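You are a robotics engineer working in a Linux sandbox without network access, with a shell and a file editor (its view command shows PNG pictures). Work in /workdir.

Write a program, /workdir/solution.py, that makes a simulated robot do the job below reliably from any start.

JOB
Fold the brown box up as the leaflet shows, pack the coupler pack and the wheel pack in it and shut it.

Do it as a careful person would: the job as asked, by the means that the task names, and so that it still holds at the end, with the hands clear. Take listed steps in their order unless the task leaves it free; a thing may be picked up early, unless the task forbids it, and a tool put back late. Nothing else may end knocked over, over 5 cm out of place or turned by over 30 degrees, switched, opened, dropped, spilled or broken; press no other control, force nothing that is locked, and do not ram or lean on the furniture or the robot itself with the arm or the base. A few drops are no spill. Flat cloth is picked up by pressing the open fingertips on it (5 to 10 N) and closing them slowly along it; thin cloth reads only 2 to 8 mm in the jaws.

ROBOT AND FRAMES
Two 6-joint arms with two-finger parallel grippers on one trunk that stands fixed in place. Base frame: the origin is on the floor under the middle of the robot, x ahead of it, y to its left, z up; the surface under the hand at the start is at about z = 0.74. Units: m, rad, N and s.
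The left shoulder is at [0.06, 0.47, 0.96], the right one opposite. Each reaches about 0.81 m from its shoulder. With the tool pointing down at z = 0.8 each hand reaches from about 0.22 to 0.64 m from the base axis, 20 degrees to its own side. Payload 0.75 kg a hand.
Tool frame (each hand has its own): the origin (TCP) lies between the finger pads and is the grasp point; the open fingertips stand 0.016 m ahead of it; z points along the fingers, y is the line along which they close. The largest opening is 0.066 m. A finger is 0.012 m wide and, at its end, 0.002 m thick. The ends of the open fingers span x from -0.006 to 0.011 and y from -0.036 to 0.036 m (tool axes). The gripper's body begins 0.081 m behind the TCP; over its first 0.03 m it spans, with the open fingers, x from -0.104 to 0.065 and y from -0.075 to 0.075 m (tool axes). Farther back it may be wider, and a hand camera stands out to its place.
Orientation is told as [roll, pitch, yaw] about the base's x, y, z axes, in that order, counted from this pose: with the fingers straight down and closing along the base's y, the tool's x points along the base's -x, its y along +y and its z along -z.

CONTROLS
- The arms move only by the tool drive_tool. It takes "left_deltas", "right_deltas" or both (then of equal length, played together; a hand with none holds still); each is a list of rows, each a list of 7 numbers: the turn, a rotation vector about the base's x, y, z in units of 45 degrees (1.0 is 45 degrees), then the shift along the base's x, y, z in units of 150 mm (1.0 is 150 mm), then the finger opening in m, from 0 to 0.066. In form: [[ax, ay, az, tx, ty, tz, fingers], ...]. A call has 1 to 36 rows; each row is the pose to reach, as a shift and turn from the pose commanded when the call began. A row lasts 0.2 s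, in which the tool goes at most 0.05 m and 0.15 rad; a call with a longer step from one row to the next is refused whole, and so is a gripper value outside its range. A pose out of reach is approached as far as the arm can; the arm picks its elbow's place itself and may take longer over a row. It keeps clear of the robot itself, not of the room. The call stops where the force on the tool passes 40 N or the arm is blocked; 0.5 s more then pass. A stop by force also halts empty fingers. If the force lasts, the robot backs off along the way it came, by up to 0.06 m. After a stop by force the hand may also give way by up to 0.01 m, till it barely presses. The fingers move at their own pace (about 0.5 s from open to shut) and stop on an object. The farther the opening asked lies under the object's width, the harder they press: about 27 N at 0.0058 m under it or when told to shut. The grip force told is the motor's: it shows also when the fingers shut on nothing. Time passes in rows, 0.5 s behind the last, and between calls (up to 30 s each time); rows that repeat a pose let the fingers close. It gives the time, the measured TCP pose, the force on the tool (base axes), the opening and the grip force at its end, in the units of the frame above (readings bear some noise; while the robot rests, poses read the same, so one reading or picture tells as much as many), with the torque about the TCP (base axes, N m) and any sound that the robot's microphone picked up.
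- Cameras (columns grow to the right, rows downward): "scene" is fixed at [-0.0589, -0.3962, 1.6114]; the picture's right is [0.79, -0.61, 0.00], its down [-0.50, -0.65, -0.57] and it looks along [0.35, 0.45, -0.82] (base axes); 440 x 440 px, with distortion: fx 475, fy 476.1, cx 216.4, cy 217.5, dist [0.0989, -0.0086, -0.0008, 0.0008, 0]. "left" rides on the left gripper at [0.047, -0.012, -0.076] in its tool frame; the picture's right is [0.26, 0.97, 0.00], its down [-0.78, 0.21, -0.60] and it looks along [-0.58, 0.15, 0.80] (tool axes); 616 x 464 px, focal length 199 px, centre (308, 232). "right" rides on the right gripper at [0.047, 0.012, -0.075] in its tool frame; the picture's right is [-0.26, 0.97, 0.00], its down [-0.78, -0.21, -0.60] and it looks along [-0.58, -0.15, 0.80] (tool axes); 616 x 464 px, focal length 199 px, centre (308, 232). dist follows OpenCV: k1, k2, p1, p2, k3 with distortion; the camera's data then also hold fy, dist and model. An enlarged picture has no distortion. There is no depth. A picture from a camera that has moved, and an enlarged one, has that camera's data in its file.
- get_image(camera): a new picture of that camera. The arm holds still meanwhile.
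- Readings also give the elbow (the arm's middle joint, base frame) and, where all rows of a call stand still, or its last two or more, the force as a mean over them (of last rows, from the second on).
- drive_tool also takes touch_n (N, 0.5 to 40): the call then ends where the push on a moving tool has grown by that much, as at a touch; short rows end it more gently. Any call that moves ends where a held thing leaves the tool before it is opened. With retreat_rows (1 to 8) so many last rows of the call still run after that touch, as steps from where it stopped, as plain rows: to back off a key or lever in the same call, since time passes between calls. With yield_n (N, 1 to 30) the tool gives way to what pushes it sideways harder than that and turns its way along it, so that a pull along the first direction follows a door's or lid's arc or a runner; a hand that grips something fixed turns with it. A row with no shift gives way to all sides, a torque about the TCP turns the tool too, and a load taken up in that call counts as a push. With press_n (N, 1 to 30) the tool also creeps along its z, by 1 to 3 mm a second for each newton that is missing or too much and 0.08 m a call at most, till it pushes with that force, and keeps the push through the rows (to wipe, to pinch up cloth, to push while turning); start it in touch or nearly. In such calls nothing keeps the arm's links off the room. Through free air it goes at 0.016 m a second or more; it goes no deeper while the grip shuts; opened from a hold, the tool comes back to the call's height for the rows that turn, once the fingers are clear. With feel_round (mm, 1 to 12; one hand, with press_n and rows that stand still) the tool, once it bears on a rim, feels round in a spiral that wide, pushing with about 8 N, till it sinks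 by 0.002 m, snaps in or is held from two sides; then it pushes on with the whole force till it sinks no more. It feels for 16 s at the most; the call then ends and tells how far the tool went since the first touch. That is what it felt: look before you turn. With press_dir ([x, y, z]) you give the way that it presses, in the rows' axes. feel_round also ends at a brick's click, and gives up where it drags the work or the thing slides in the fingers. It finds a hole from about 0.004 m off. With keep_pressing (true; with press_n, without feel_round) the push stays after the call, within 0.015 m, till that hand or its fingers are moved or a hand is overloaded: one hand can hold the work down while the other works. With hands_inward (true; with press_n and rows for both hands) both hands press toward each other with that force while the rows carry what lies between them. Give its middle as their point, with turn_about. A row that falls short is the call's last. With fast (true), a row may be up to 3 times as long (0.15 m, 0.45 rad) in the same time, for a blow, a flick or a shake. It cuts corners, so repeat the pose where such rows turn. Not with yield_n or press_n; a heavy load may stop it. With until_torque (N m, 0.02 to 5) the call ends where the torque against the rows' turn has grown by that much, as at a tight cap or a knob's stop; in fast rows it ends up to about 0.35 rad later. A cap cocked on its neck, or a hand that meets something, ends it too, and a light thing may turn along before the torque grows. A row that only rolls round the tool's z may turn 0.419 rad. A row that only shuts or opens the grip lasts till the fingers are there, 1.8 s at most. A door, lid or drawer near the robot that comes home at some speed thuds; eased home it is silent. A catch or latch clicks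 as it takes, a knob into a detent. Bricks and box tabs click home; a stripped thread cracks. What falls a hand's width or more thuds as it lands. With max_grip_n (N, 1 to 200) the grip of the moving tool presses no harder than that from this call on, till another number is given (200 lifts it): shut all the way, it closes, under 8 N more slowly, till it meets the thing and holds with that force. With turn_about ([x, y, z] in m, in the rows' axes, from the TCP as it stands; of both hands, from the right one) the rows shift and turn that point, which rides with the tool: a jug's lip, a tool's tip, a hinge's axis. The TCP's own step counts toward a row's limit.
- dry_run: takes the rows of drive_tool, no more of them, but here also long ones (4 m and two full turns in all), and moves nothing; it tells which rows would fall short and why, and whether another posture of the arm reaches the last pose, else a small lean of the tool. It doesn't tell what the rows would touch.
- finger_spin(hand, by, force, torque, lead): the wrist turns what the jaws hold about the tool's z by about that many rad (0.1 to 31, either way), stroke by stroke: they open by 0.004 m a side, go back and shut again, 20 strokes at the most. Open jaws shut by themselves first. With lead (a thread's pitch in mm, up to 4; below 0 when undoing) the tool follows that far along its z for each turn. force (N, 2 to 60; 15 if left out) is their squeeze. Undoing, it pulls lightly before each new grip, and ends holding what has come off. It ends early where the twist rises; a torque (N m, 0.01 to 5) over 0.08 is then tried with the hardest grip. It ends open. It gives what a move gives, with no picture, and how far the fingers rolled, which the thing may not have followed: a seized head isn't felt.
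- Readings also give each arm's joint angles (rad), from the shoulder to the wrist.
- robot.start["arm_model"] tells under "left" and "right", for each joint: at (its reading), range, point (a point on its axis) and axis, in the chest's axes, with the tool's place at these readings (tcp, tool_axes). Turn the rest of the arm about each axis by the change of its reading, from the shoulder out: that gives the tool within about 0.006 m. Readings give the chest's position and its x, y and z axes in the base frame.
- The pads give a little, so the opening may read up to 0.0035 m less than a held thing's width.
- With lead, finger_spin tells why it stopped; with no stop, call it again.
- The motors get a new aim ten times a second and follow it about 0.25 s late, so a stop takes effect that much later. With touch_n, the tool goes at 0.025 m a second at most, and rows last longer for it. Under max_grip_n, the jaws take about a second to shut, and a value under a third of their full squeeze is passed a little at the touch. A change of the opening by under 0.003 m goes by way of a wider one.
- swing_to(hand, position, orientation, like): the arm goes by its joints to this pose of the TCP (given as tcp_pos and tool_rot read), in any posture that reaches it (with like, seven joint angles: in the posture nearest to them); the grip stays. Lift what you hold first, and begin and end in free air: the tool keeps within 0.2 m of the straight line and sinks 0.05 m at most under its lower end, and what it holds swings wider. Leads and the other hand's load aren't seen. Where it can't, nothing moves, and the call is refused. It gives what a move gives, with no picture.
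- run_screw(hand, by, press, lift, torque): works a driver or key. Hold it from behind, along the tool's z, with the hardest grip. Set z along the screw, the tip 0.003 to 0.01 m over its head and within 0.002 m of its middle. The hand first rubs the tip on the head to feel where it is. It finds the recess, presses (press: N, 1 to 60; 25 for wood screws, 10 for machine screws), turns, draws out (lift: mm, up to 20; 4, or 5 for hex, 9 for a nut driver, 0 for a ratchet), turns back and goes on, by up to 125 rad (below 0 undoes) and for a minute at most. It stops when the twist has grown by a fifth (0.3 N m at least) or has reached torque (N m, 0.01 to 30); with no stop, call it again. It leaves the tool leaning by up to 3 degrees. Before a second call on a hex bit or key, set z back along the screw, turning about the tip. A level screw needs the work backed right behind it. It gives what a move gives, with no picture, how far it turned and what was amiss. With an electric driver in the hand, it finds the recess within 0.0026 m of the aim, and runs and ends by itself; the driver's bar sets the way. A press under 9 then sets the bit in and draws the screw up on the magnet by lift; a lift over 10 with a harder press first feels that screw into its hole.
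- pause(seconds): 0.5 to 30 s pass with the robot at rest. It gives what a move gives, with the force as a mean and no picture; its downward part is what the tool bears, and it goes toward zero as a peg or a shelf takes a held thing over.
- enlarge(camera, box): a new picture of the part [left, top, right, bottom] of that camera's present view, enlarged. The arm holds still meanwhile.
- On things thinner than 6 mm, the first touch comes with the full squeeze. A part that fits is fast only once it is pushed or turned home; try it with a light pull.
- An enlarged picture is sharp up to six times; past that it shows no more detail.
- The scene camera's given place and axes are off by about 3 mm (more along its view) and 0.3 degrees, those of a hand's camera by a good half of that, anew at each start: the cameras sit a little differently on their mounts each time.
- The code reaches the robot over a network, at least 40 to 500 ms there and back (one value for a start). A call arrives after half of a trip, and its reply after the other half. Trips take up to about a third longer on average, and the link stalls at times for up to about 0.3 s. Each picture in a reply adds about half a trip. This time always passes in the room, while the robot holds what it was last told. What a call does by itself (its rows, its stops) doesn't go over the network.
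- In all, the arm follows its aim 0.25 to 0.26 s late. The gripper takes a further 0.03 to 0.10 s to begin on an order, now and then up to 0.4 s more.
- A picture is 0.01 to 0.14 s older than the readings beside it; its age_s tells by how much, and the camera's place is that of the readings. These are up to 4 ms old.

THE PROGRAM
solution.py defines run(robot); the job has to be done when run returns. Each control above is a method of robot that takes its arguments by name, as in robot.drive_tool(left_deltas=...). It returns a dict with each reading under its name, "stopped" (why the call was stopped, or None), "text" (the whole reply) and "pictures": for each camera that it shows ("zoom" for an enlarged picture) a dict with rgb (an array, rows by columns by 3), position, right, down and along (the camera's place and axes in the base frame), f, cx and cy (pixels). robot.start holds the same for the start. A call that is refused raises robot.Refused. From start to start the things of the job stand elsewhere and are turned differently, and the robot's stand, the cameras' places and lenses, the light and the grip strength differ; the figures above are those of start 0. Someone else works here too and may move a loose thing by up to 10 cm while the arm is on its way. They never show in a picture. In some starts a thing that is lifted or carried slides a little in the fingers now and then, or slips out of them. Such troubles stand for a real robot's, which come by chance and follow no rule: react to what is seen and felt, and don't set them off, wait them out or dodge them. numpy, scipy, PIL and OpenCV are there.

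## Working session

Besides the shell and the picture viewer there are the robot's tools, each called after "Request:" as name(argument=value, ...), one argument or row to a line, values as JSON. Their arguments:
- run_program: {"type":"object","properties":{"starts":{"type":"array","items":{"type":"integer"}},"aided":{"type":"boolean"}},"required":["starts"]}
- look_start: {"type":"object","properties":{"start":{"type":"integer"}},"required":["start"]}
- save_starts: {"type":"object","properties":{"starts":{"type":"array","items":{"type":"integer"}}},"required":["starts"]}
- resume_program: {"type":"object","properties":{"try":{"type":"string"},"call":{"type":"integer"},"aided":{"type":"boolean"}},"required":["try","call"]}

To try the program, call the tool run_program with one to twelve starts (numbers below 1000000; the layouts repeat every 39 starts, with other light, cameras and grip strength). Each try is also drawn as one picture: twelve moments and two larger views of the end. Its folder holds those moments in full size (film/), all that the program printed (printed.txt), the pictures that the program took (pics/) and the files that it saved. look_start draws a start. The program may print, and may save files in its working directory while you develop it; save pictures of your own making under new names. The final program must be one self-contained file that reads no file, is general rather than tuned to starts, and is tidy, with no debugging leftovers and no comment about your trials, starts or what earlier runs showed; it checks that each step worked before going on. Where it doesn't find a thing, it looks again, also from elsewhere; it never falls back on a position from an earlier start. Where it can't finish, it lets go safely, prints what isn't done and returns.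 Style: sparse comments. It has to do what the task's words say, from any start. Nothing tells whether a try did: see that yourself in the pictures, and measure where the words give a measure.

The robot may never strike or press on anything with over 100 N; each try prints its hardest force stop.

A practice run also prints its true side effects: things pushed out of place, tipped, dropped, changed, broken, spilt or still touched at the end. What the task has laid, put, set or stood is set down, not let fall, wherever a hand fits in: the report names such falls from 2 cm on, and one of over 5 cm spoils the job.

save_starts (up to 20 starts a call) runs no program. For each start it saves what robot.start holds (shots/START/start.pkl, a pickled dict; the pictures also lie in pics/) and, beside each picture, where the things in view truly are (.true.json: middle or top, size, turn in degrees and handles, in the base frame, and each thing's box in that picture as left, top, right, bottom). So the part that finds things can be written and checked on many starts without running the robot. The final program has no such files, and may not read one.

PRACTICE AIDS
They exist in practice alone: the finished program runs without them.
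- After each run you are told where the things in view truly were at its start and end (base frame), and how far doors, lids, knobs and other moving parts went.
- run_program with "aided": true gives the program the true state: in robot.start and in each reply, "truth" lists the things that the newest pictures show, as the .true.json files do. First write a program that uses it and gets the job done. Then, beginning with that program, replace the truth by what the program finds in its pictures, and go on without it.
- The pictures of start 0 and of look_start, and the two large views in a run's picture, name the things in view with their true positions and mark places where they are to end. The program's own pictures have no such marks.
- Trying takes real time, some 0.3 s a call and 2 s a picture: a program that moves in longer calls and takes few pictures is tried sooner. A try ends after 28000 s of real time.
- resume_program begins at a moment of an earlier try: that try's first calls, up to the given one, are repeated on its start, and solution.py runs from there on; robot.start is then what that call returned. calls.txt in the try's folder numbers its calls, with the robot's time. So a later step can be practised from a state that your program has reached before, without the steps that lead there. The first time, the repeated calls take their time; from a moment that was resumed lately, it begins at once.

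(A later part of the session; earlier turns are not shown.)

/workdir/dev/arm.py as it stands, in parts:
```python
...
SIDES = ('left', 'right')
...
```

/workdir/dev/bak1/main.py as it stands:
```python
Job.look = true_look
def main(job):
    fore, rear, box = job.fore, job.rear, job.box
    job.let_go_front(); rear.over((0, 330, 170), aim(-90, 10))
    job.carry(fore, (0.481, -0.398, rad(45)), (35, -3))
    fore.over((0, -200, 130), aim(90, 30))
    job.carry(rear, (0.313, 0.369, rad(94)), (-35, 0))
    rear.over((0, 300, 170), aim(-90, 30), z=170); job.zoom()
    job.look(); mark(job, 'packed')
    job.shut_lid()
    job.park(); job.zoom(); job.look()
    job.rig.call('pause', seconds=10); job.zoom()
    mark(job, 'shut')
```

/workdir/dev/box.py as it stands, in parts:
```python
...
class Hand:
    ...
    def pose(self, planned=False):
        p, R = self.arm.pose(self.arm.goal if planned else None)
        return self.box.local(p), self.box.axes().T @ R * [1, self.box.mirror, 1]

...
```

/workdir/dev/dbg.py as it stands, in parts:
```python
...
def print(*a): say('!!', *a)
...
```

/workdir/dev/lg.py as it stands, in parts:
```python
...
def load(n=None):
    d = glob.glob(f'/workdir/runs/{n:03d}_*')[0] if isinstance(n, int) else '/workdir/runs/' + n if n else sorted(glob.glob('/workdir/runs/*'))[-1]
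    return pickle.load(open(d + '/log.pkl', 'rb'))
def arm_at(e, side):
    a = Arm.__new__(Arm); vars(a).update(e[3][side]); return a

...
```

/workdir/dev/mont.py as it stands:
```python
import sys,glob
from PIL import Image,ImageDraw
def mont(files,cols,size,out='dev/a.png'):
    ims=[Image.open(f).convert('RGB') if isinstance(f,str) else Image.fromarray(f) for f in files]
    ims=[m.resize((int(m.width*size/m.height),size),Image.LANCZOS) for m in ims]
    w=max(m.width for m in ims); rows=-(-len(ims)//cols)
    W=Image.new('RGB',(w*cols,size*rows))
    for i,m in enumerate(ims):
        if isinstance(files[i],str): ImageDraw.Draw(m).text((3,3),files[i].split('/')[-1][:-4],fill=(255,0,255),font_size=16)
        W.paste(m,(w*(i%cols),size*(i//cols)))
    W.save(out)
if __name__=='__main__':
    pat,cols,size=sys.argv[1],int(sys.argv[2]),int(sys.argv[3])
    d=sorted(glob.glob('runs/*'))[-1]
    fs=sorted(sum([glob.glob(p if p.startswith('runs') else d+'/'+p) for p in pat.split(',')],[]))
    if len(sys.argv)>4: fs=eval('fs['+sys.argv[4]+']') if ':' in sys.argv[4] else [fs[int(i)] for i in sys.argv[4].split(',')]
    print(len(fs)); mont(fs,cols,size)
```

```bash
cd /workdir; cat dev/eye.py; cat dev/main.py
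```

```text
def sample_blank():
    """Points along all panel edges with their directions, and a map of the flat blank with one panel number per mm."""
    rim, label = [], np.full((520, 320), -1, np.int16)
    for k, (_, _, _, outline) in enumerate(PANELS.values()):
        outline = np.array(outline, float)
        cv2.fillPoly(label, [np.int32(np.round(outline + LABEL_ORIGIN))], k)
        sense = np.sign(cv2.contourArea(np.float32(outline), True))
        for a, b in zip(outline, np.roll(outline, -1, 0)):
            n = int(norm(b - a) / 6)
            rim += [(k, *(a + (b - a) * (i + 0.5) / n), 1.5, *(sense * (b - a) / norm(b - a)), 0) for i in range(n) if n > 1]
    rim = np.array(rim)
    return rim[:, 0].astype(int), rim[:, 1:4], rim[:, 4:], label


def carried_by(name):
    return [NAMES.index(name)] + [k for child in NAMES if PANELS[child][0] == name for k in carried_by(child)]


NAMES, LABEL_ORIGIN = list(PANELS), np.array([160, 200])
RIM_PANEL, RIM_POINT, RIM_ALONG, LABEL = sample_blank()
CELL, PACK = 0.005, np.array([75, 50])
GROUND = np.dstack([*np.meshgrid(np.arange(0.05, 0.85, CELL), np.arange(-0.7, 0.7, CELL)), np.full((280, 160), TABLE)])
PLAY = np.array([0.6e-3] * 3 + [3e-3] * 3)
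FINGERTIPS = {'left': [((243, 172), (0.85, -0.53), (8.4, -33.3, 12)), ((378, 208), (-0.55, -0.83), (7.8, 32.6, 12))],
              'right': [((373, 172), (-0.85, -0.53), (7.5, 34.0, 12)), ((238, 208), (0.55, -0.83), (6.7, -33.0, 12))]}


def unit(v):
    return v / norm(v, axis=-1, keepdims=True)


def dot(a, b):
    return np.sum(a * b, -1)


def ramp(x, low, high):
    return np.clip((x - low) / (high - low), 0, 1)


def read(image, pixels):
    pixels = np.float32(pixels)
    return cv2.remap(image, pixels.reshape(len(pixels), -1, 2), None, cv2.INTER_LINEAR).reshape(pixels.shape[:-1] + image.shape[2:])


class View:
    """A picture, its camera's place and colour maps; `card` is 1 on card, -1 off it and 0 where it is too dark to tell."""

    def __init__(self, picture, arm=None):
        self.rgb, self.f, self.centre = picture['rgb'], picture['f'], np.array([picture['cx'], picture['cy']]) - 0.5
        if 'dist' in picture:
            lens, ideal = [np.array([[self.f, 0, self.centre[0]], [0, f, self.centre[1]], [0, 0, 1]]) for f in (picture['fy'], self.f)]
            self.rgb = cv2.undistort(self.rgb, lens, np.array(picture['dist'], float), None, ideal)
        self.given = np.array(picture['position']), exp(log(np.c_[picture['right'], picture['down'], picture['along']]))
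        self.arm, self.play = arm, np.zeros(6)
        if arm:
            self.q = arm.q
            p, R = chain(arm.side, arm.q)[:2]
            self.given = R.T @ (self.given[0] - p), R.T @ self.given[1]
        self.seat()
        rgb = cv2.GaussianBlur(np.float32(self.rgb), (0, 0), 0.8) + 1
        r, g, b = cv2.split(rgb)
        grey = rgb[(g > 70) & (g < 245) & (r < 1.35 * b)]
        cast = np.median(grey / grey[:, 1:2], 0) if len(grey) else np.ones(3, np.float32)
        unclipped = np.maximum(r, g * (1 + 0.14 * ramp(r, 240, 254)))
        self.light, self.brown = np.maximum(r, g), unclipped - 1.22 * cast[0] / cast[2] * b
        self.card = ramp(self.brown, 6, 16) * (g > 0.42 * r) - ramp(self.brown, 0, -10) * ramp(g, 50, 75)
        r, g, b = cv2.split(rgb / cast)
        self.packs = {'wheel pack': ramp(r - 1.2 * g, 10, 25) * (abs(g - b) < 0.25 * (r - b)),
                      'coupler pack': ramp(np.minimum(g, b) - 1.1 * r, 6, 16) * (b < 1.5 * g)}

    def seat(self):
        eye, axes = self.given
        if self.arm:
            p, R = self.arm.pose(self.q)
            eye, axes = p + R @ (eye + self.arm.mount - TIP), R @ exp(self.arm.model[SQUINT]) @ axes
        self.eye, self.axes = eye + self.play[:3], exp(self.play[3:]) @ axes

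    def skip_floor(self, edge):
        """Short of the table's edge, brown may as well be the floor."""
        normal = np.cross(Y, [edge, 0, TABLE] - self.eye) @ self.axes
        rows, columns = np.indices(self.card.shape) - self.centre[::-1, None, None]
        self.card[columns * normal[0] + rows * normal[1] + self.f * normal[2] > 0] = 0

    def lever(self):
        """How the camera shifts and turns with each number of the arm's model."""
        _, R, P, A = chain(self.arm.side, self.q)
        joints = np.c_[np.cross(A, self.eye - P), A].T
        return np.c_[joints, joints * gravity(self.arm.side, self.q), np.eye(6, 3), np.eye(6, 3, -3) @ R]

    def project(self, points):
        d = (points - self.eye) @ self.axes
        return np.where(d[..., 2:] > 0.01, self.f * d[..., :2] / np.maximum(d[..., 2:], 0.01) + self.centre, -999)

    def ray(self, pixel):
        return unit(self.axes @ [*(pixel - self.centre), self.f])

    def shadow(self, points, z=TABLE):
        """Where the lines of sight through these points meet a level plane."""
        return self.eye + (points - self.eye) * (z - self.eye[2]) / np.minimum(points[..., 2:] - self.eye[2], -0.01)


def measure_mount(views):
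    """How far a hand's camera sits from its given place, from where it sees the open fingertips."""
    light, H, b = np.max([view.light for view in views], 0), 0, 0
    for at, way, tip in FINGERTIPS[views[0].arm.side]:
        patch = cv2.resize(cv2.getRectSubPix(light, (40, 40), at), None, fx=4, fy=4, interpolation=cv2.INTER_CUBIC)
        dark = (np.argwhere(patch < np.mean(np.percentile(patch, [5, 70])))[:, ::-1] - 79.5) / 4
        pixel = at + dark[dark @ way > np.max(dark @ way) - 7].mean(0)
        for view in views:
            ray = view.given[1] @ view.axes.T @ view.ray(pixel)
            across = np.eye(3) - np.outer(ray, ray)
            H, b = H + across, b + across @ (np.array(tip) * MM - view.given[0])
    return np.linalg.solve(H, b)


def fill(shape, polygons):
    mask = np.zeros(shape, np.uint8)
    for polygon in polygons:
        cv2.fillConvexPoly(mask, cv2.convexHull(np.int32(np.clip(polygon, -9999, 9999) * 16)), 1, cv2.LINE_8, 4)
    return mask


def search(views, box, yaws, within=9.0):
    """The place on the table at which the box's outline explains the views best, and its score."""
    maps = [read(view.card, view.project(GROUND)) for view in views]
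    near, best = norm(GROUND[..., :2] - box.place[:2], axis=-1) < within, (-np.inf, box.place)
    for yaw in yaws:
        slabs, score = box.moved([*box.place[:2], yaw]).slabs(), 0
        for view, seen in zip(views, maps):
            mask = fill((161, 161), [(view.shadow(slab)[:, :2] - box.place[:2]) / CELL + 80 for slab in slabs])
            score += cv2.filter2D(seen, -1, np.float32(2.0 * mask - cv2.dilate(mask, np.ones((11, 11)))), borderType=cv2.BORDER_CONSTANT)
        if score[near].max() > best[0]:
            best = score[near].max(), np.r_[GROUND[near][score[near].argmax(), :2], yaw]
    return best


def outline(view, box):
    """Edge points in sight: panel, place, outward direction across the line of sight, and whether no card lies behind."""
    R, t = box.placed()
    along, face = np.einsum('nij,nj->ni', R[RIM_PANEL], RIM_ALONG), R[RIM_PANEL, :, 2]
    out = np.cross(along, face) * box.mirror
    points = np.einsum('nij,nj->ni', R[RIM_PANEL], RIM_POINT * MM) + t[RIM_PANEL]
    sight = points - view.eye
    points -= 1.5 * MM * face * np.sign(dot(out, sight) * dot(face, sight))[:, None]
    across = unit(np.cross(along, sight))
    across *= np.sign(dot(across, out))[:, None]
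    rays, eye = (points + 4 * MM * across - view.eye) @ R, (view.eye - t)[:, None] @ R
    depth = (1.5 * MM - eye[..., 2]) / np.where(rays[..., 2] == 0, 1e-9, rays[..., 2])
    spot = np.int32(np.clip((eye + depth[..., None] * rays)[..., :2] / MM + LABEL_ORIGIN + 0.5, 0, [319, 519]))
    gap = (np.where(LABEL[spot[..., 1], spot[..., 0]] == np.arange(len(R))[:, None], depth, 99).min(0) - 1) * norm(sight, axis=1)
    keep = gap > 0.008
    return RIM_PANEL[keep], points[keep], across[keep], gap[keep] > 1


def probes(view, points, across):
    """Pixels of edge points, the edges' outward normals in the picture, and pixels per metre along these."""
    pixels = view.project(points)
    normal = unit((across @ view.axes)[:, :2])
    return pixels, normal, np.maximum(dot(view.project(points + 1e-4 * across) - pixels, normal) / 1e-4, 1)


def gaps(view, box, reach):
    """How far the card's edges against the table lie outside the expected ones; nan where there is none within reach."""
    panel, points, across, free = outline(view, box)
    pixels, normal, scale = probes(view, points, across)
    steps = np.arange(-int(reach * 1600) - 8, int(reach * 1600) + 9) / 2
    lines = pixels[:, None] + normal[:, None] * steps[:, None]
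    card, brown = read(view.card, lines), read(view.brown, lines)
    fall = brown[:, 5:-7] - brown[:, 7:-5]
    peak = (fall >= np.roll(fall, 1, 1)) & (fall > np.roll(fall, -1, 1)) & (card[:, :-12] > 0.3) & (card[:, 12:] < -0.3)
    peak[:, [0, -1]] = False
    k = np.argmax(peak * fall * np.exp(-(steps[6:-6] / steps[-1]) ** 2), 1)
    a, b, c = [fall[np.arange(len(k)), k + i] for i in (-1, 0, 1)]
    gap = np.where(peak.any(1), steps[k + 6] + 0.25 * (c - a) / np.maximum(2 * b - a - c, 1e-6), np.nan) / scale
    middle = len(steps) // 2
    keep = free & (peak.any(1) | (abs(card[:, middle - 6] * card[:, middle + 6]) > 0.5))
    return panel[keep], points[keep], across[keep], gap[keep]


def wide_gaps(view, box, reach):
    """The same from a search over the table, for a camera that may be far off."""
    found = box.moved(search([view], box, box.place[2] + np.linspace(-2.4, 2.4, 13) * reach, reach)[1])
    panel, seen, across, _ = gaps(view, found, 15 * MM)
    points = box.world(found.local(seen))
    return panel, points, across, dot(seen - points, across)


def fit(views, box, names=(), reaches=(14, 9, 6, 4, 3, 3), arms=()):
    """Adjust the box's place, the named creases and the given arms' models to the edges."""
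    spread = np.r_[0.02, 0.02, 0.1, [0.2] * len(names), np.tile(SPREAD, len(arms))]
    n, first = len(spread), 3 + len(names)
    for reach in np.array(reaches) * MM:
        H, b, parts = np.diag(spread ** -2.0), np.zeros(n), []
        b[first:] = np.ravel([(NOMINAL - arm.model) / SPREAD ** 2 for arm in arms])
        R, t = box.placed()
        for view in views:
            panel, points, across, gap = (gaps if reach < 0.03 else wide_gaps)(view, box, reach)
            J = np.zeros((len(gap), n + 6))
            J[:, :2], J[:, 2] = across[:, :2], np.cross(points - box.world(0 * Z), across)[:, 2]
            for column, name in enumerate(names, 3):
                k, (_, at, way, _) = NAMES.index(name), PANELS[name]
                swing = np.cross(R[k] @ [way[1], -way[0], 0] * box.mirror, points - R[k] @ [*at, 1.5] * MM - t[k])
                J[:, column] = np.isin(panel, carried_by(name)) * dot(swing, across)
            J[:, n:] = -np.c_[across, np.cross(points - view.eye, across)]
            if view.arm in arms:
                column = first + len(SPREAD) * arms.index(view.arm)
                J[:, column:column + len(SPREAD)] = J[:, n:] @ view.lever()
            weight = np.nan_to_num(1 / (1 + (3 * gap / reach) ** 2)) / (1.5 * MM + reach / 10) ** 2
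            A, g = J.T @ (J * weight[:, None]), J.T @ (weight * np.nan_to_num(gap))
            part = np.linalg.solve(A[n:, n:] + np.diag(PLAY ** -2.0), np.c_[A[n:, :n], g[n:] - view.play / PLAY ** 2])
            H += A[:n, :n] - A[:n, n:] @ part[:, :n]
            b += g[:n] - A[:n, n:] @ part[:, n]
            parts.append(part)
        step = np.linalg.solve(H, b)
        box.place = box.place + step[:3]
        for name, by in zip(names, step[3:]):
            box.angle[name] += deg(by)
        for arm, by in zip(arms, step[first:].reshape(-1, len(SPREAD))):
            arm.model = arm.model + by
        for view, part in zip(views, parts):
            view.play = view.play + part[:, n] - part[:, :n] @ step
            view.seat()


def agreement(views, box):
    gap = np.concatenate([gaps(view, box, 3 * MM)[3] for view in views])
    return np.sum(abs(gap) < 2.5 * MM) / max(len(gap), 40)


def overlap(views, box):
    slabs = box.slabs()
    return sum(float(np.vdot(fill(view.card.shape, [view.project(slab) for slab in slabs]), view.card)) for view in views)


def find_blank(scene):
    found = [(*search([scene], Box(0.37, 0, 0, mirror), rad(np.arange(-60, 61, 2.5))), mirror) for mirror in (1, -1)]
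    _, place, mirror = max(found, key=lambda one: one[0])
    box = Box(*place, mirror)
    fit([scene], box)
    return box


def track(views, box, names):
    """Bring the box's place and the named creases into line with the views; False if they do not show it."""
    for far_off in (False, True):
        guess = box.moved(search(views, box, box.place[2] + rad(np.arange(-44, 45, 4)), 0.15)[1] if far_off else box.place)
        for _ in range(2):
            fit(views, guess, reaches=(14, 9, 6))
            for name in names:
                now = guess.angle[name]
                guess.angle[name] = max([now, *range(-40, 121, 4)],
                                        key=lambda a: overlap(views, guess.moved(guess.place, {name: a})) - 6 * abs(a - now))
        fit(views, guess, names)
        if agreement(views, guess) > 0.55:
            box.place = guess.place
            box.angle.update(guess.angle)
            return True
    return False


def find_pack(views, name, around=(0.4, 0), within=0.6):
    """Roughly where the views show most of a pack's colour; None if that is too little."""
    seen = sum(read(view.packs[name], view.project(GROUND + 0.005 * Z)) for view in views)
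    seen = (cv2.GaussianBlur(seen, (0, 0), 4) - cv2.GaussianBlur(seen, (0, 0), 10)) * (norm(GROUND[..., :2] - around[:2], axis=-1) < within)
    return GROUND[np.unravel_index(seen.argmax(), seen.shape)] if seen.max() > 0.1 else None


def measure_pack(view, name, rough):
    """Middle and long axis of a pack seen from above; None unless the whole of it shows."""
    pixels = np.argwhere(view.packs[name] > 0.9)[:, ::-1]
    points = view.shadow(view.eye + np.c_[pixels - view.centre, np.full(len(pixels), view.f)] @ view.axes.T, TABLE + 0.017)
    points = points[norm(points - rough, axis=1) < 0.065]
    if len(points) < 200:
        return None
    middle, size, angle = cv2.minAreaRect(np.float32(points[:, :2] / MM))
    axes, middle = turn(Z, rad(angle + 90 * (size[0] < size[1]))).T[:2], np.r_[np.array(middle) * MM, TABLE]
    excess = np.sort(size)[::-1] - PACK
    if np.all(excess > -5) and np.all(excess < 12):
        return middle + (np.maximum(excess - 1, 0) * MM / 2 * np.sign(axes @ (middle - view.eye))) @ axes, axes[0]


def find_edge(views):
    """How far ahead the table begins."""
    card = np.array([read(view.card, view.project(GROUND[50:230])) for view in views])
    table = ((card < -0.5).sum(0) > (card > 0.5).sum(0) + 2).mean(0) > 0.2
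    return max(GROUND[0, ~table & (GROUND[0, :, 0] < 0.34), 0], default=0)


def find_leaflet(views):
    """The two ends of the leaflet's foot: a straight line on the table behind which everything is brighter."""
    rise, best = 0, (-np.inf, None)
    for view in views:
        pixels = view.project(GROUND)
        light = np.where(read(view.card, pixels) < -0.5, np.log(read(view.light, pixels) + 1), np.nan)
        rise += np.nan_to_num(np.clip(np.gradient(light, axis=1), -0.08, 0.08))
    behind = (GROUND[..., 0] > 0.42) & (GROUND[..., 0] < 0.78) & (abs(GROUND[..., 1]) < 0.3)
    for yaw in rad(np.arange(-30, 31)):
        ends = np.outer([-0.21, 0.21], turn(Z, yaw)[:2, 1])
        score = cv2.filter2D(rise, -1, np.float32(fill((101, 101), [ends / CELL + 50])))[behind]
        if score.max() > best[0]:
            best = score.max(), GROUND[behind][score.argmax(), :2] + ends
    return best[1]
PEEK = True
def main(job):
    job.work()
```

```bash
cd /workdir; cat dev/dbg.py dev/mock.py dev/build.py dev/s.py dev/f.sh dev/n.sh dev/mockall.sh dev/ed.py dev/lg.py dev/v.sh; ls runs | tail -12
```

```text
import sys, pickle, time, traceback, base64, zlib, io
np.set_printoptions(precision=1, suppress=True, linewidth=200)
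LOG, TRUTH, NOTES, SNAP = [], {}, [], {}
TN = {'far side': 'right side', 'near side': 'left side', 'far front ear': 'right front ear', 'near front ear': 'left front ear', 'far back ear': 'right back ear', 'near back ear': 'left back ear', 'front': 'front wall', 'top': 'wall top', 'inner': 'inner wall', 'back': 'back wall', 'lid': 'lid', 'far wing': 'right lid wing', 'near wing': 'left lid wing', 'flap': 'lid flap'}
SHORT = {k: ''.join(w[0] for w in k.split()) if ' ' in k else k for k in TN}
LAST = {}
JOB = []
def say(*a):
    NOTES.append(' '.join(str(x) for x in a))
def true_box(T):
    b = T.get('brown box')
    if not b: return None
    m = 1 if abs(b['yaw']) < 90 else -1
    box = Box(*b['centre'][:2], wrap(rad(b['yaw'] + 90 - 90 * m)), m)
    box.seen = set(); A, Bw = [np.array([0, 0, 1.5])], [b['centre']]
    ts = {}
    for k, n in TN.items():
        if m < 0: n = n.replace('right', '#').replace('left', 'right').replace('#', 'left')
        t = TRUTH.get('brown box ' + n)
        if t: box.angle[k] = t['now']
        if 'brown box ' + n in T: box.seen.add(k); ts[k] = t
    for sg, n in FLANK.items():
        for e in (-1, 1):
            if ear(sg, e) in ts and n + ' side' not in ts:
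                p = box.local(ts[ear(sg, e)]['pivot']); box.angle[n + ' side'] = deg(np.arctan2(p[2] - 1.5, sg * p[0] - SIDE_U)); box.seen.add(n + ' side')
    F = box.frames()
    for k, t in ts.items():
        if 'ear' not in k and (PANELS[k][0] == 'floor' or PANELS[k][0] in ts):
            R, o = F[PANELS[k][0]]; A.append(R @ [PANELS[k][1][0], 184.1 if 'wing' in k else PANELS[k][1][1], 1.5] + o); Bw.append(t['pivot'])
    if len(A) > 3 and not b['tilt']:
        a, w = box.world(A)[:, :2], np.array(Bw)[:, :2]; a0, w0 = a - a.mean(0), w - w.mean(0)
        box.place[2] += np.clip((a0[:, 0] * w0[:, 1] - a0[:, 1] * w0[:, 0]).sum() / (a0 ** 2).sum(), -0.009, 0.009)
        box.place[:2] += np.clip((w - box.world(A)[:, :2]).mean(0), -0.0005, 0.0005)
    box.tilt = b['tilt']
    return box
def truth_line(reply):
    T = {t['name']: t for t in reply.get('truth', [])}
    TRUTH.update(T)
    b = true_box(T)
    if not b: return ''
    LAST['box'] = b
    ch = [k for k in TN if k in b.seen and abs(b.angle[k] - LAST.get(k, 0)) > 1.2]
    LAST.update({k: b.angle[k] for k in ch})
    return f"{b.place[0] * 1000:.0f} {b.place[1] * 1000:.0f} {deg(b.place[2]):.1f} " + (f't{b.tilt} ' if b.tilt else '') + ' '.join(f'{SHORT[k]}={b.angle[k]:.0f}' for k in ch)
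_call = Rig.call
def call(self, name, **args):
    r = _call(self, name, **args)
    slim = dict(r, pictures={c: {k: v for k, v in p.items() if k != 'rgb'} for c, p in r['pictures'].items()})
    LOG.append((name, args, slim, {a.side: {k: v for k, v in vars(a).items() if k != 'rows'} for a in self.arms}))
    odd = [l[:130] for l in r['text'].split('\n') if not l.startswith(('left_', 'right_', 'chest', 'clock', 'taken', 'stops so far')) and 'joints allow' not in l]
    f = lambda v: ','.join(f'{x:.0f}' for x in v)
    st = [x.name for x in traceback.extract_stack()]
    if r['pictures']:
        t = truth_line(r)
        if 'view_from' not in st: say(' ', len(LOG) + BASE, 'pic', args['camera'][0], t)
    elif odd or name != 'pause' and 'view_from' not in st and len(args.get('left_deltas', args.get('right_deltas', []))) < 36:
        say(len(LOG) + BASE, f"t{r.get('clock'):.0f}", [x for x in st if x not in ('go', 'call', 'peek', 'pinched', 'picture')][-1], *[f"{a.side[0]}: e {f((a.pose()[0] - a.pose(a.goal)[0]) * 1000)} F {f(a.felt)} w{a.width * 1000:.1f}/{r[a.side + '_grasp_force']:.0f}" + (' BRANCH' if abs(a.q - a.goal).max() > 0.6 else '') for a in self.arms if a.side + '_deltas' in args and (abs(np.array(args[a.side + '_deltas'])[:, :6]).max() > 1e-6 or len(LOG) > 1 and LOG[-2][3][a.side]['told'][1] != a.told[1])], *[('!! ' if 'click' not in o else '** ') + o for o in odd])
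    LAST['clock'] = r.get('clock', LAST.get('clock', 0))
    return r
Rig.call = call
def snapshot(job):
    d = {k: v for k, v in vars(job).items() if k not in ('rig', 'views')}
    SNAP[len(LOG) + BASE] = pickle.dumps(([vars(a) for a in job.rig.arms], job.rig.clicks, vars(job.box), {k: v for k, v in d.items() if k not in ('box', 'fore', 'rear', 'hands', 'angle')}, {k: v for k, v in LAST.items() if k != 'box'}, TRUTH))
def peek(self, hand):
    self.go()
    if PEEK: self.rig.call('get_image', camera=hand.arm.side if hand else 'scene')
Job.peek = peek
LOOKS, SAID = [], {}
def fresh(n, a, t):
    old = SAID.get(n, (0, 0))
    if abs(a - old[0]) > 5 or abs((t or 0) - old[1]) > 5: SAID[n] = a, t or 0; return True
def report(self, what, names, before):
    t = LAST.get('box'); b = self.box
    LOOKS.append((len(LOG), len(self.views), names, before, (b.place.copy(), dict(b.angle)), b.mirror, t and (t.place, t.angle)))
    e = (b.place - (t.place if t else 0)) * [1000, 1000, 57.3]
    say('##', what, len(LOG) + BASE, f"t{LAST['clock']:.0f} at {b.place[0] * 1000:.0f} {b.place[1] * 1000:.0f} {deg(b.place[2]):.1f}" + (f" err {e[0]:.1f} {e[1]:.1f} {e[2]:.1f}" if t else '') + f" q{agreement(self.views, b):.2f}/{len(self.views)}",
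        *[w for w in [f"{SHORT[n]}={b.angle[n]:.0f}" + (f"({t.angle[n]:.0f})" if t and abs(t.angle[n] - b.angle[n]) > 3.5 else '') for n in TN if fresh(n, b.angle[n], t and t.angle[n])]])
    snapshot(self)
_look, _survey = Job.look, Job.survey
def look(self, *names):
    before = self.box.place.copy(), dict(self.box.angle)
    try: _look(self, *names)
    finally: report(self, 'look', names, before)
def survey(self):
    try: _survey(self)
    finally: report(self, 'survey', (), None)
    say('## edge', round(self.edge, 3), 'leaflet', (self.leaflet.ravel() * 1000).round(), [v if v is None else (v[:2] * 1000).round() for v in self.spots.values()])
Job.look, Job.survey = look, survey
def print(*a): say('!!', *a)
def zoom(job, p=(0, 30, 30), r=0.2):
    job.go()
    c = job.scene; d = job.box.world(p) - c['position']; z = d @ c['along']
    u, v, k = c['cx'] + c['f'] * (d @ c['right']) / z, c['cy'] + c['f'] * (d @ c['down']) / z, c['f'] * r / z
    job.rig.call('enlarge', camera='scene', box=[int(max(0, u - k)), int(max(0, v - k)), int(min(440, u + k)), int(min(440, v + k))])
Job.zoom = zoom
def run(robot):
    if STATE:
        job = Job.__new__(Job); rig = job.rig = Rig.__new__(Rig); rig.robot = robot
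        arms, rig.clicks, box, rest, last, truth = pickle.loads(zlib.decompress(base64.b64decode(STATE)))
        rig.arms = [Arm.__new__(Arm) for _ in arms]
        for a, d in zip(rig.arms, arms): vars(a).update(d)
        b = Box(0, 0, 0, 1); vars(b).update(box); job.take_sides(b); vars(job).update(rest); LAST.update(last); TRUTH.update(truth)
    else:
        job = Job(robot); truth_line(robot.start)
        job.scene = {k: v for k, v in robot.start['pictures']['scene'].items() if k != 'rgb'}
    JOB.append(job)
    try:
        main(job); say('## DONE')
    except Exception as e:
        tb = traceback.extract_tb(e.__traceback__)
        say('!! Traceback', ' '.join(f'{f.name}:{f.lineno}' for f in tb), '|', repr(e))
    pickle.dump(LOG, open('log.pkl', 'wb')); pickle.dump(SNAP, open('snap.pkl', 'wb')); pickle.dump(LOOKS, open('looks.pkl', 'wb'))
    open('notes.txt', 'w').write('\n'.join(NOTES) + '\n')
import sys, pickle, os, json, glob, numpy as np
from scipy.spatial import cKDTree
S = {}; exec(compile(open('/workdir/solution.py').read(), '/workdir/solution.py', 'exec'), S)
src = sys.argv[1] if len(sys.argv) > 1 else '1'
start = pickle.load(open(f'/workdir/shots/{src}/start.pkl', 'rb'))
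start['truth'] = sum([json.load(open(f))['things'] for f in glob.glob(f'/workdir/shots/{src}/pics/*.true.json')], [])
os.makedirs('/tmp/mock' + src, exist_ok=True); os.chdir('/tmp/mock' + src)
def blk(x0, x1, y, d0, d1):
    return np.array(np.meshgrid(*[np.linspace(a, b, int(abs(b - a) / 11) + 2) for a, b in ((x0, x1), (-y, y), (-d0, -d1))])).reshape(3, -1).T
BODY = np.vstack([blk(-30, 22, 75, 92, 120), blk(-117, -70, 21, 108, 152), blk(-70, -30, 20, 130, 150), blk(38, 62, 25, 86, 108), blk(-38, 22, 22, 120, 160), blk(-35, 35, 35, 160, 235)])
def cloud(a, q, w):
    p, R = a.pose(q); f = [(x * (4 + 0.39 * min(d, 62)), s * (w * 500 + t * (2 + 0.37 * min(d, 62))), -d) for d in range(15, 91, 12) for x in (-1, 0, 1) for s in (-1, 1) for t in (0.15, 1)]
    P = S['chain'](a.side, q)[2]
    return p + np.vstack([f, BODY]) * 1e-3 @ R.T, np.linspace(P[4], P[2], 14)
WORST = {}
def check(rig):
    n = max(len(a.rows) for a in rig.arms)
    seq = [([r[:2] for r in a.rows] + [(a.goal, a.grip)] * n)[:n] for a in rig.arms]
    who = [f.name for f in S['traceback'].extract_stack() if f.filename.endswith('solution.py') and f.name not in ('run', 'go', 'main', 'peek', 'look', 'work', 'achieve', 'act', 'pinched', 'picture')]
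    ln = [f.lineno for f in S['traceback'].extract_stack() if f.filename.endswith('solution.py') and f.name not in ('run', 'go', 'peek', 'true_look', 'look')][-1]
    w = {}
    for i in range(n):
        (A, fa), (B, fb) = [cloud(a, *s[i]) for a, s in zip(rig.arms, seq)]
        ta, tb = cKDTree(A), cKDTree(B); P = np.vstack([A, B])
        v = dict(hands=min(ta.query(B)[0].min(), ta.query(fb)[0].min() - 0.035, tb.query(fa)[0].min() - 0.035) - 0.02,
                 table=P[:, 2].min() - 0.742, platform=np.maximum(P[:, 0] - 0.178, P[:, 2] - 0.86).min(),
                 leaf=(np.interp(P[:, 1], LEAF[:, 1], LEAF[:, 0]) - 0.01 - (P[:, 0] - 0.36 * (P[:, 2] - 0.74)))[(P[:, 2] < 1.02) & (abs(P[:, 1] - LEAF[:, 1].mean()) < 0.22)].min(initial=1),
                 stretch=min(0.598 - np.linalg.norm(f[0] - S['shoulder'](a.side)) for f, a in zip((fa, fb), rig.arms)),
                 sing=(min(abs(s[i][0][4]) for s in seq) - 0.17) / 10)
        for k, x in v.items():
            if x < w.get(k, (0,))[0]: w[k] = (x, i)
    if w: WORST[f"{'/'.join(who)}:{ln} " + ' '.join(f'{k} {x * 1000:.0f}@{i}/{n}' for k, (x, i) in w.items())] = 1
go = S['Rig'].go
def go2(self): check(self); return go(self)
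S['Rig'].go = go2
class Mock:
    Refused = RuntimeError
    mock = True
    def __init__(s): s.start = start; s.t = 0
    def reply(s):
        r = dict(start); r.update(pictures={}, text='', stopped=None, clock=round(s.t, 1))
        for a in S['JOB'][0].rig.arms:
            m = -S['SIGN'][a.side]
            r[a.side + '_joint angles'] = np.insert(a.goal * [m, 1, 1, m, 1, m], 2, 0); r[a.side + '_width'] = a.grip
        return r
    def drive_tool(s, **a):
        s.t += 0.2 * len(a.get('left_deltas', a.get('right_deltas'))) + 0.7
        return s.reply()
    def pause(s, seconds): s.t += seconds; return s.reply()
    def get_image(s, camera, **a): return dict(pictures={camera: start['pictures'].get(camera)}, text='', truth=[])
    enlarge = get_image
m = Mock()
T = {t['name']: t for t in start['truth']}
LEAF = pickle.load(open('/workdir/dev/leaf.pkl', 'rb'))[int(src)]
class V:
    def __init__(s, p, arm=None): s.arm = arm
    def skip_floor(s, e): pass
def find_pack(views, name, around=(0.4, 0), within=0.6):
    p = S['JOB'][0].spots.get(name, np.r_[T[name]['centre'][:2], 0.74])
    return p if np.linalg.norm(p[:2] - around[:2]) < within else None
def pinched(self, hand, name, *a):
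    self.go()
    if name == 'front wall': self.rig.clicks += 0.5
seat = S['Job'].seat_tabs
def seat2(self): seat(self); self.rig.clicks = 2
S['Job'].seat_tabs = seat2
S.update(View=V, find_blank=lambda s: S['true_box'](T), fit=lambda *a, **k: 0, agreement=lambda *a: 1, track=lambda *a: True, measure_mount=lambda v: 0,
         find_edge=lambda v: 0.29 if src == '16' else 0.2, find_leaflet=lambda v: LEAF, find_pack=find_pack,
         measure_pack=lambda v, n, p: (p, S['turn'](S['Z'], np.radians(T[n]['yaw']))[:, 0]))
S['Job'].pinched = pinched
S['run'](m)
t = open('notes.txt').read()
print('\n'.join(WORST))
print('\n'.join(dict.fromkeys(l for l in t.split('\n') if l.startswith('!!'))), f'mock {m.t:.0f} s')
#!/usr/bin/env python3
"""build.py [run:call]  -> solution.py from parts + dev/main.py, then mock"""
import sys, pickle, base64, zlib, os, glob
os.chdir('/workdir')
src = ''.join(open(f'dev/{n}.py').read() for n in ('arm', 'box', 'eye', 'job', 'dbg') if os.path.exists(f'dev/{n}.py'))
state, base, arg = '', 0, sys.argv[1] if len(sys.argv) > 1 else '1'
if ':' in arg:
    d, k = arg.split(':'); base = int(k); d = glob.glob(f'runs/{int(d):03d}_*')[0] if d.isdigit() else 'runs/' + d
    state = base64.b64encode(zlib.compress(pickle.load(open(d + '/snap.pkl', 'rb'))[base])).decode()
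    arg = d.split('start')[1]; print('resume', d, base)
open('solution.py', 'w').write(src + f'BASE = {base}\nSTATE = {state!r}\n' + open('dev/main.py').read())
if '-n' not in sys.argv: os.system(f'python3 dev/mock.py {int(arg) % 39}')
#!/usr/bin/env python3
"""s.py run : one compact summary per start"""
import sys, glob, re, itertools
for d in sorted(glob.glob(f'/workdir/runs/{int(sys.argv[1]):03d}_start' + (sys.argv[2] if len(sys.argv) > 2 else '*'))):
    try: L = open(d + '/notes.txt').read().split('\n')
    except OSError: print(d, 'no notes'); continue
    acts, cur, odd, q = [], None, [], []
    for l in L:
        w = l.split()
        if len(w) > 2 and w[0].isdigit() and w[1][0] == 't' and w[2] in ('raise_side', 'fold_ear', 'rock', 'roll_front', 'seat_tabs', 'raise_back', 'fold_wing', 'fold_flap', 'carry', 'shut_lid', 'reopen', 'press_lid'): cur = w[2].split('_')[-1]
        elif len(w) > 2 and w[2] in ('act', 'take', 'locate') and not cur: cur = {'act': 'slide', 'take': 'centre', 'locate': 'locate'}[w[2]]
        if l.startswith('## look') or l.startswith('## survey'):
            acts.append((cur or w[1], w[2])); cur = None; q.append(float(re.search(r' q([\d.]+)', l)[1]))
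        if '!!' in l: odd.append((w[0] if w[0] != '!!' else '') + l[l.index('!!') + 2:][:150])
    g = [(k, list(v)) for k, v in itertools.groupby(acts, lambda a: a[0])]
    last = [l for l in L if l.startswith('## look')][-1:] or ['']
    print(d.split('/')[-1], 'DONE' if '## DONE' in L else 'FAILED', f'qmin {min(q, default=0)}', ' '.join(k + (f'x{len(v)}' if len(v) > 1 else '') + '@' + v[-1][1] for k, v in g))
    for o in odd[:8]: print('    ', o)
f () 
{ 
    awk -v a=$2 -v b=$3 '{k=($1=="##")?$3:$1; if (k+0>0) c=k+0; if (c>=a && c<=b) print}' runs/$1/notes.txt | cut -c1-130 | sed -E 's/ t[0-9]+ / /; s/roll_front //; s/fold_ear //'
}
#!/bin/bash
# n.sh run [start] : look lines and troubles
for d in /workdir/runs/$(printf %03d $1)_start${2:-*}; do echo "= ${d##*/}"; grep -E '##|!!|\*\*' $d/notes.txt | sed 's/^## look //' | cut -c1-${W:-170} | tail -${N:-99}; done
cd /workdir; seq 0 38 | xargs -P2 -I{} sh -c 'python3 dev/mock.py {} | sed "s/^/{} /"' > /tmp/mockall.txt
python3 - <<'P'
import re, collections
d = collections.defaultdict(list)
for l in open('/tmp/mockall.txt'):
    w = l.split()
    if '!!' in l or 'Error' in l: print(l.strip()[:200])
    else:
        for k, v in re.findall(r' (\w+) (-?\d+)@', l): d[w[1], k].append((int(v), int(w[0])))
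for k, v in d.items(): print(*k, len(v), sorted(v)[:4])
P
import re
def sub(f, a, b, n=1):
    f = f'/workdir/dev/{f}.py'; s = open(f).read(); assert s.count(a) >= 1, a; open(f, 'w').write(s.replace(a, b, n))
def method(f, name, new):
    f = f'/workdir/dev/{f}.py'; s = open(f).read()
    m = re.search(r'^    def %s\(.*?\n(?=\n    def |\n\n|\Z)' % name, s, re.S | re.M); assert m, name
    open(f, 'w').write(s[:m.start()] + new.strip('\n') + '\n' + s[m.end():] if new else s[:m.start()] + s[m.end() + 1:])
def function(f, name, new):
    f = f'/workdir/dev/{f}.py'; s = open(f).read()
    m = re.search(r'^def %s\(.*?\n(?=\n\n|\Z)' % name, s, re.S | re.M); assert m, name
    open(f, 'w').write(s[:m.start()] + new.strip('\n') + '\n' + s[m.end():] if new else s[:m.start()] + s[m.end() + 2:])
import pickle, glob, sys, os
exec(''.join(open(f'/workdir/dev/{n}.py').read() for n in ('arm', 'box', 'eye', 'job', 'dbg') if os.path.exists(f'/workdir/dev/{n}.py')))
del print
def load(n=None):
    d = glob.glob(f'/workdir/runs/{n:03d}_*')[0] if isinstance(n, int) else '/workdir/runs/' + n if n else sorted(glob.glob('/workdir/runs/*'))[-1]
    return pickle.load(open(d + '/log.pkl', 'rb'))
def arm_at(e, side):
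    a = Arm.__new__(Arm); vars(a).update(e[3][side]); return a

import json
from mont import mont
def shot(k):
    st = pickle.load(open(f'/workdir/shots/{k}/start.pkl', 'rb'))
    return st, {t['name']: t for f in glob.glob(f'/workdir/shots/{k}/pics/*.true.json') for t in json.load(open(f))['things']}
def draw(view, box, k=1, crop=False):
    im = cv2.resize(view.rgb, None, fx=k, fy=k, interpolation=cv2.INTER_CUBIC)
    def dots(P, c):
        for p in view.project(P): cv2.circle(im, tuple(np.int32(((p + .5) * k - .5) * 16)), 16, c, -1, cv2.LINE_AA, 4)
    _, P0, _, free = outline(view, box); dots(P0[~free], (0, 255, 255)); dots(P0[free], (128, 128, 255))
    _, P, _, g = gaps(view, box, 0.003); ok = abs(g) < 0.0025; dots(P[ok], (0, 0, 255)); dots(P[~ok], (255, 0, 0))
    if crop:
        p = view.project(P0) * k; a, b = np.int32(np.maximum(p.min(0) - 10, 0)), np.int32(p.max(0) + 10); im = im[a[1]:b[1], a[0]:b[0]]
    return im
def views_at(run, call, n=None):
    """Views of the look that ended at this call, with the box before and after and the true one."""
    from PIL import Image
    d = '/workdir/runs/' + run; L = load(run); fs = sorted(glob.glob(d + '/pics/*.png'), key=lambda f: int(os.path.basename(f).split('_')[0]))
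    fs = [f for f in fs if not os.path.basename(f).startswith('000')]
    ks = [k for k, e in enumerate(L) if e[2]['pictures']]
    look = [l for l in pickle.load(open(d + '/looks.pkl', 'rb')) if l[0] == call]
    out = []
    for k in [k for k in ks if k < call][-(n or look[0][1]):]:
        (c, p), = L[k][2]['pictures'].items()
        out.append(View(dict(p, rgb=np.array(Image.open(fs[ks.index(k)]).convert('RGB'))), arm_at(L[k], c) if c in SIDES else None))
    def mk(s):
        if not s: return None
        b = Box(*s[0], look[0][5]); b.angle.update(s[1]); return b
    return (out, look[0][2], *[mk(look[0][i]) for i in (3, 4, 6)]) if look else out
#!/bin/bash
# usage: v.sh cols size [slice]
cd /workdir; date; d=$(ls -d runs/* | tail -1); cat $d/notes.txt | tr -s ' ' | cut -c1-260 | tail -${N:-90}
python3 dev/mont.py 'pics/*[1-9]_*.png,pics/*[1-9]0_*.png,pics/[1-9]00_*.png' ${1:-4} ${2:-330} $3
051_start1
051_start15
051_start16
051_start2
053_start0
053_start15
053_start16
053_start22
053_start29
053_start57
053_start7
053_start9
```

```bash
cd /workdir; . dev/f.sh; f 053_start22 73 100; ls runs/053_start22 runs/053_start22/film
```

```text
## look 73 at 409 -0 0.2 err 1.1 -0.1 -0.1 q0.86/2 ns=93 nfe=-32 nbe=-30
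74 take l: e 1,-0,2 F 2,-3,2 w35.6/0 r: e -2,0,-1 F 6,2,1 w65.8/0
75 take l: e 1,-0,-0 F 2,-3,9 w2.0/24
76 act l: e 1,-1,0 F 5,-11,-4 w2.0/23
77 achieve l: e 1,-3,3 F 1,0,-5 w29.9/0
## look 80 at 368 10 2.5 err 1.4 0.7 -0.2 q0.83/2
81 act l: e 0,2,2 F 5,-6,1 w66.0/0 r: e -0,-1,-1 F -1,2,23 w65.1/0
82 l: e 1,-0,-0 F 1,-2,9 w2.2/24
83 l: e 1,-3,2 F -11,9,-0 w2.2/24
  84 pic l 369 10 2.3 ns=92 ffe=142 back=-2 lid=2
87 l: e 9,2,7 F 4,5,16 w2.9/24
88 l: e 20,20,5 F 3,-5,5 w13.4/24 !! stopped in row 33 (left hand): the force on the tool passed its limit at 40 N (
!! While trying to turn the ears in: a hand was stopped on its way.
89 let_go l: e 3,-2,2 F 1,1,-1 w2.0/24 r: e 5,2,7 F 6,3,-4 w65.8/0
90 let_go l: e 5,-7,14 F -1,-0,-4 w20.0/0 r: e -0,0,5 F 4,3,-3 w65.8/0
## look 93 at 334 -23 -35.1 err 2.9 1.6 -0.1 q0.88/2 ffe=93(83) nfe=-0(94)
94 take l: e -2,-2,0 F 1,-2,3 w35.4/0 r: e -1,-2,-1 F 8,1,1 w65.8/0
95 take l: e -3,-1,-1 F 2,-4,11 w2.0/24
96 act l: e -1,1,0 F -5,10,2 w2.0/24
97 achieve l: e 0,0,1 F 0,0,-6 w29.9/0
## look 100 at 366 12 2.4 err 1.4 0.2 -0.1 q0.75/2 nfe=-0(55) nbe=-30(-17)
runs/053_start22:
calls.txt
film
film.png
log.pkl
looks.pkl
notes.txt
pics
printed.txt
snap.pkl
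solution.py

runs/053_start22/film:
00_0s.png
01_20s.png
02_43s.png
03_59s.png
04_86s.png
05_112s.png
06_138s.png
07_176s.png
08_213s.png
09_242s.png
10_287s.png
11_330s.png
```

```bash
cd /workdir/dev; cat > /tmp/a.py <<'E'
import sys; sys.path.insert(0,'/workdir/dev')
from lg import *
np.set_printoptions(precision=3)
for run, calls in (('053_start22',(86,87,88)),('053_start57',(98,99,100)),('053_start15',(91,92,93))):
    L=load(run)
    for c in calls:
        e=L[c-1]
        if e[0]!='drive_tool': print(run,c,e[0]); continue
        for side in SIDES:
            if abs(np.array(e[1][side+'_deltas'])[:,:6]).max()<1e-6: continue
            a=arm_at(e,side); p,R=a.pose()
            print(run,c,side,len(e[1][side+'_deltas']),'tip',p,'x',R[:,0],'y',R[:,1],'q',a.q)
        print('   ',[l for l in e[2]['text'].split('\n') if not l.startswith(('left_','right_','chest','clock','taken'))])
E
python3 /tmp/a.py
```

```text
053_start22 86 left 36 tip [0.254 0.098 0.825] x [ 0.213 -0.977  0.005] y [-0.977 -0.213 -0.008] q [-1.073  0.389  1.801 -0.026  0.969 -2.859]
    ["left joints allow a turn about the tool's z of: [5.934, -0.175]", "right joints allow a turn about the tool's z of: [4.887, -1.047]"]
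053_start22 87 left 6 tip [0.259 0.101 0.773] x [ 0.229 -0.973  0.009] y [-0.973 -0.229 -0.018] q [-1.063  0.494  1.841 -0.014  0.819 -2.875]
    ["left joints allow a turn about the tool's z of: [5.934, -0.175]", "right joints allow a turn about the tool's z of: [4.887, -1.047]"]
053_start22 88 left 33 tip [0.31  0.065 0.771] x [-0.784  0.62   0.02 ] y [0.621 0.784 0.021] q [-1.002  0.686  1.48  -0.019  1.026 -0.337]
    ["left joints allow a turn about the tool's z of: [3.316, -2.618]", "right joints allow a turn about the tool's z of: [4.887, -1.047]", 'stops so far: 1, the hardest at 40 N', 'stopped in row 33 (left hand): the force on the tool passed its limit at 40 N (the readings are from after the stop); the commanded pose is now the measured one']
053_start57 98 right 36 tip [ 0.253 -0.096  0.826] x [ 0.207  0.978 -0.004] y [ 0.978 -0.207  0.002] q [ 1.096  0.393  1.789 -0.031  1.007  2.786]
    ["left joints allow a turn about the tool's z of: [1.047, -4.887]", "right joints allow a turn about the tool's z of: [0.175, -5.76]"]
053_start57 99 right 6 tip [ 0.258 -0.101  0.776] x [0.238 0.971 0.003] y [ 0.971 -0.238  0.013] q [ 1.086  0.485  1.84  -0.044  0.855  2.817]
    ["left joints allow a turn about the tool's z of: [1.047, -4.887]", "right joints allow a turn about the tool's z of: [0.175, -5.76]"]
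053_start57 100 right 32 tip [ 0.311 -0.068  0.774] x [-0.934 -0.356  0.009] y [-0.357  0.934 -0.024] q [ 1.018  0.665  1.504 -0.044  1.038  0.571]
    ["left joints allow a turn about the tool's z of: [1.047, -4.887]", "right joints allow a turn about the tool's z of: [2.443, -3.491]", 'stops so far: 1, the hardest at 40 N', 'stopped in row 29 (right hand): the force on the tool passed its limit at 40 N (the readings are from after the stop); the commanded pose is now the measured one']
053_start15 91 get_image
053_start15 92 get_image
053_start15 93 left 14 tip [0.366 0.182 0.745] x [ 0.042  0.869 -0.492] y [ 0.999 -0.046  0.005] q [-0.513  0.522  2.068 -1.093  0.536  1.995]
053_start15 93 right 14 tip [ 0.36  -0.137  0.999] x [-0.006 -0.979 -0.205] y [-1.     0.005  0.007] q [ 0.75   0.197  1.47   0.199  1.344 -0.759]
    ["left joints allow a turn about the tool's z of: [1.047, -5.061]", "right joints allow a turn about the tool's z of: [3.665, -2.269]"]
```

View /workdir/runs/053_start22/film.png

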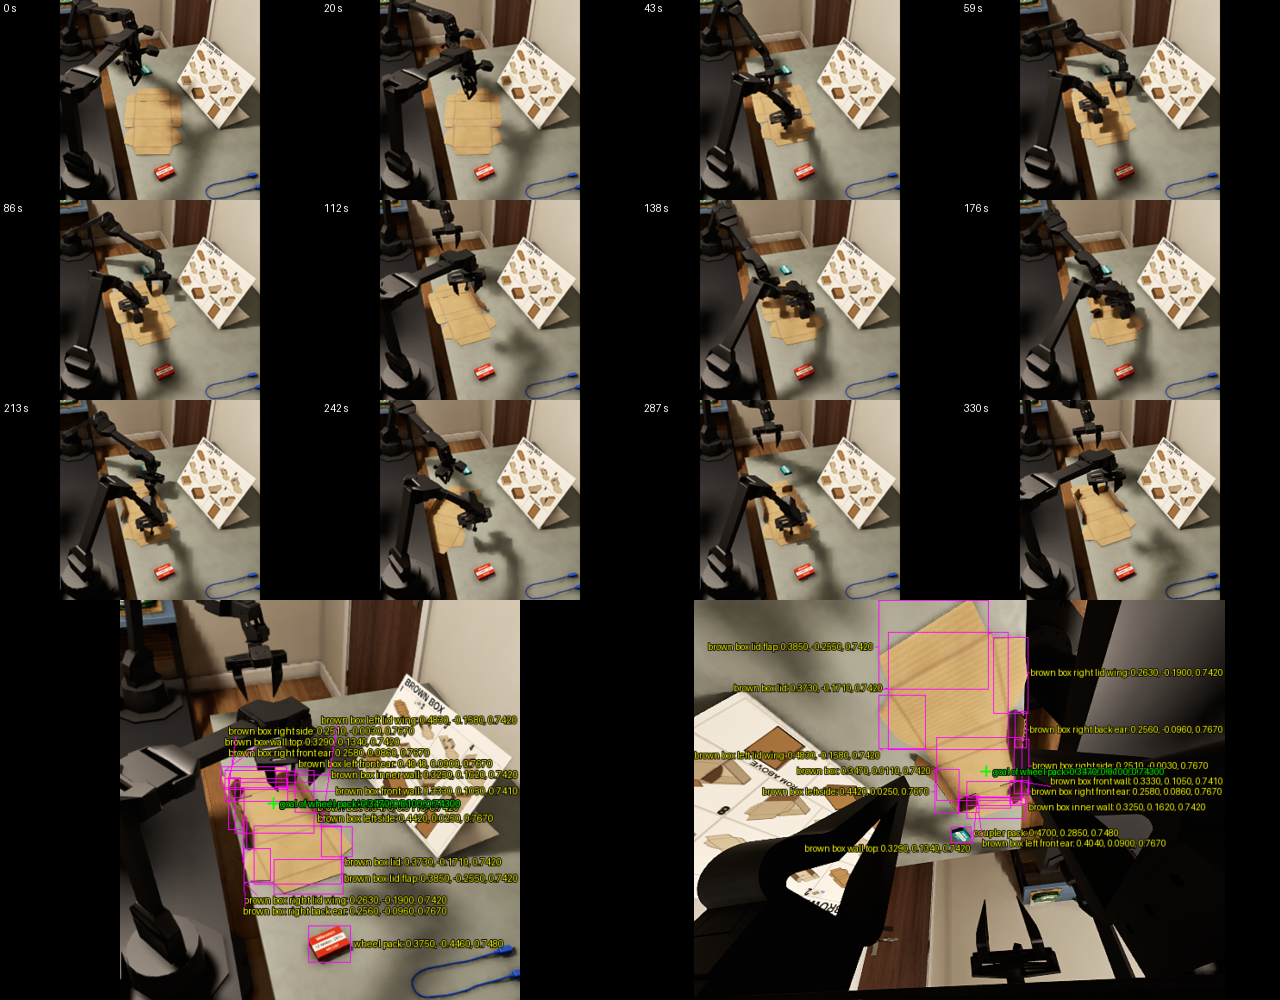

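```bash
cd /workdir; for d in runs/05[13]_*; do echo "= $d"; grep -A4 -m1 ' take ' $d/notes.txt | cut -c1-110 | sed -n '3p;5p'; done
```

```text
= runs/051_start1
= runs/051_start15
= runs/051_start16
= runs/051_start2
= runs/053_start0
92 t238 act r: e 3,1,2 F 5,9,-4 w1.9/28
## look 96 t242 at 367 -8 -2.5 err -4.2 -0.4 -0.4 q0.81/2
= runs/053_start15
88 t207 act r: e 2,1,-1 F 5,9,-4 w2.0/27
## look 92 t211 at 356 -10 -2.5 err 1.4 0.3 -0.0 q0.83/2 ffe=-27(-12)
= runs/053_start16
= runs/053_start22
76 t192 act l: e 1,-1,0 F 5,-11,-4 w2.0/23
## look 80 t196 at 368 10 2.5 err 1.4 0.7 -0.2 q0.83/2
= runs/053_start29
= runs/053_start57
88 t241 act r: e 0,3,1 F 5,11,-4 w1.9/31
## look 92 t245 at 368 -9 -2.6 err 7.1 2.5 0.2 q0.86/2
= runs/053_start7
100 t256 act r: e 1,2,2 F 6,12,-3 w1.9/28
## look 104 t260 at 369 -8 -2.6 err 4.2 3.2 0.0 q0.88/2
= runs/053_start9
```

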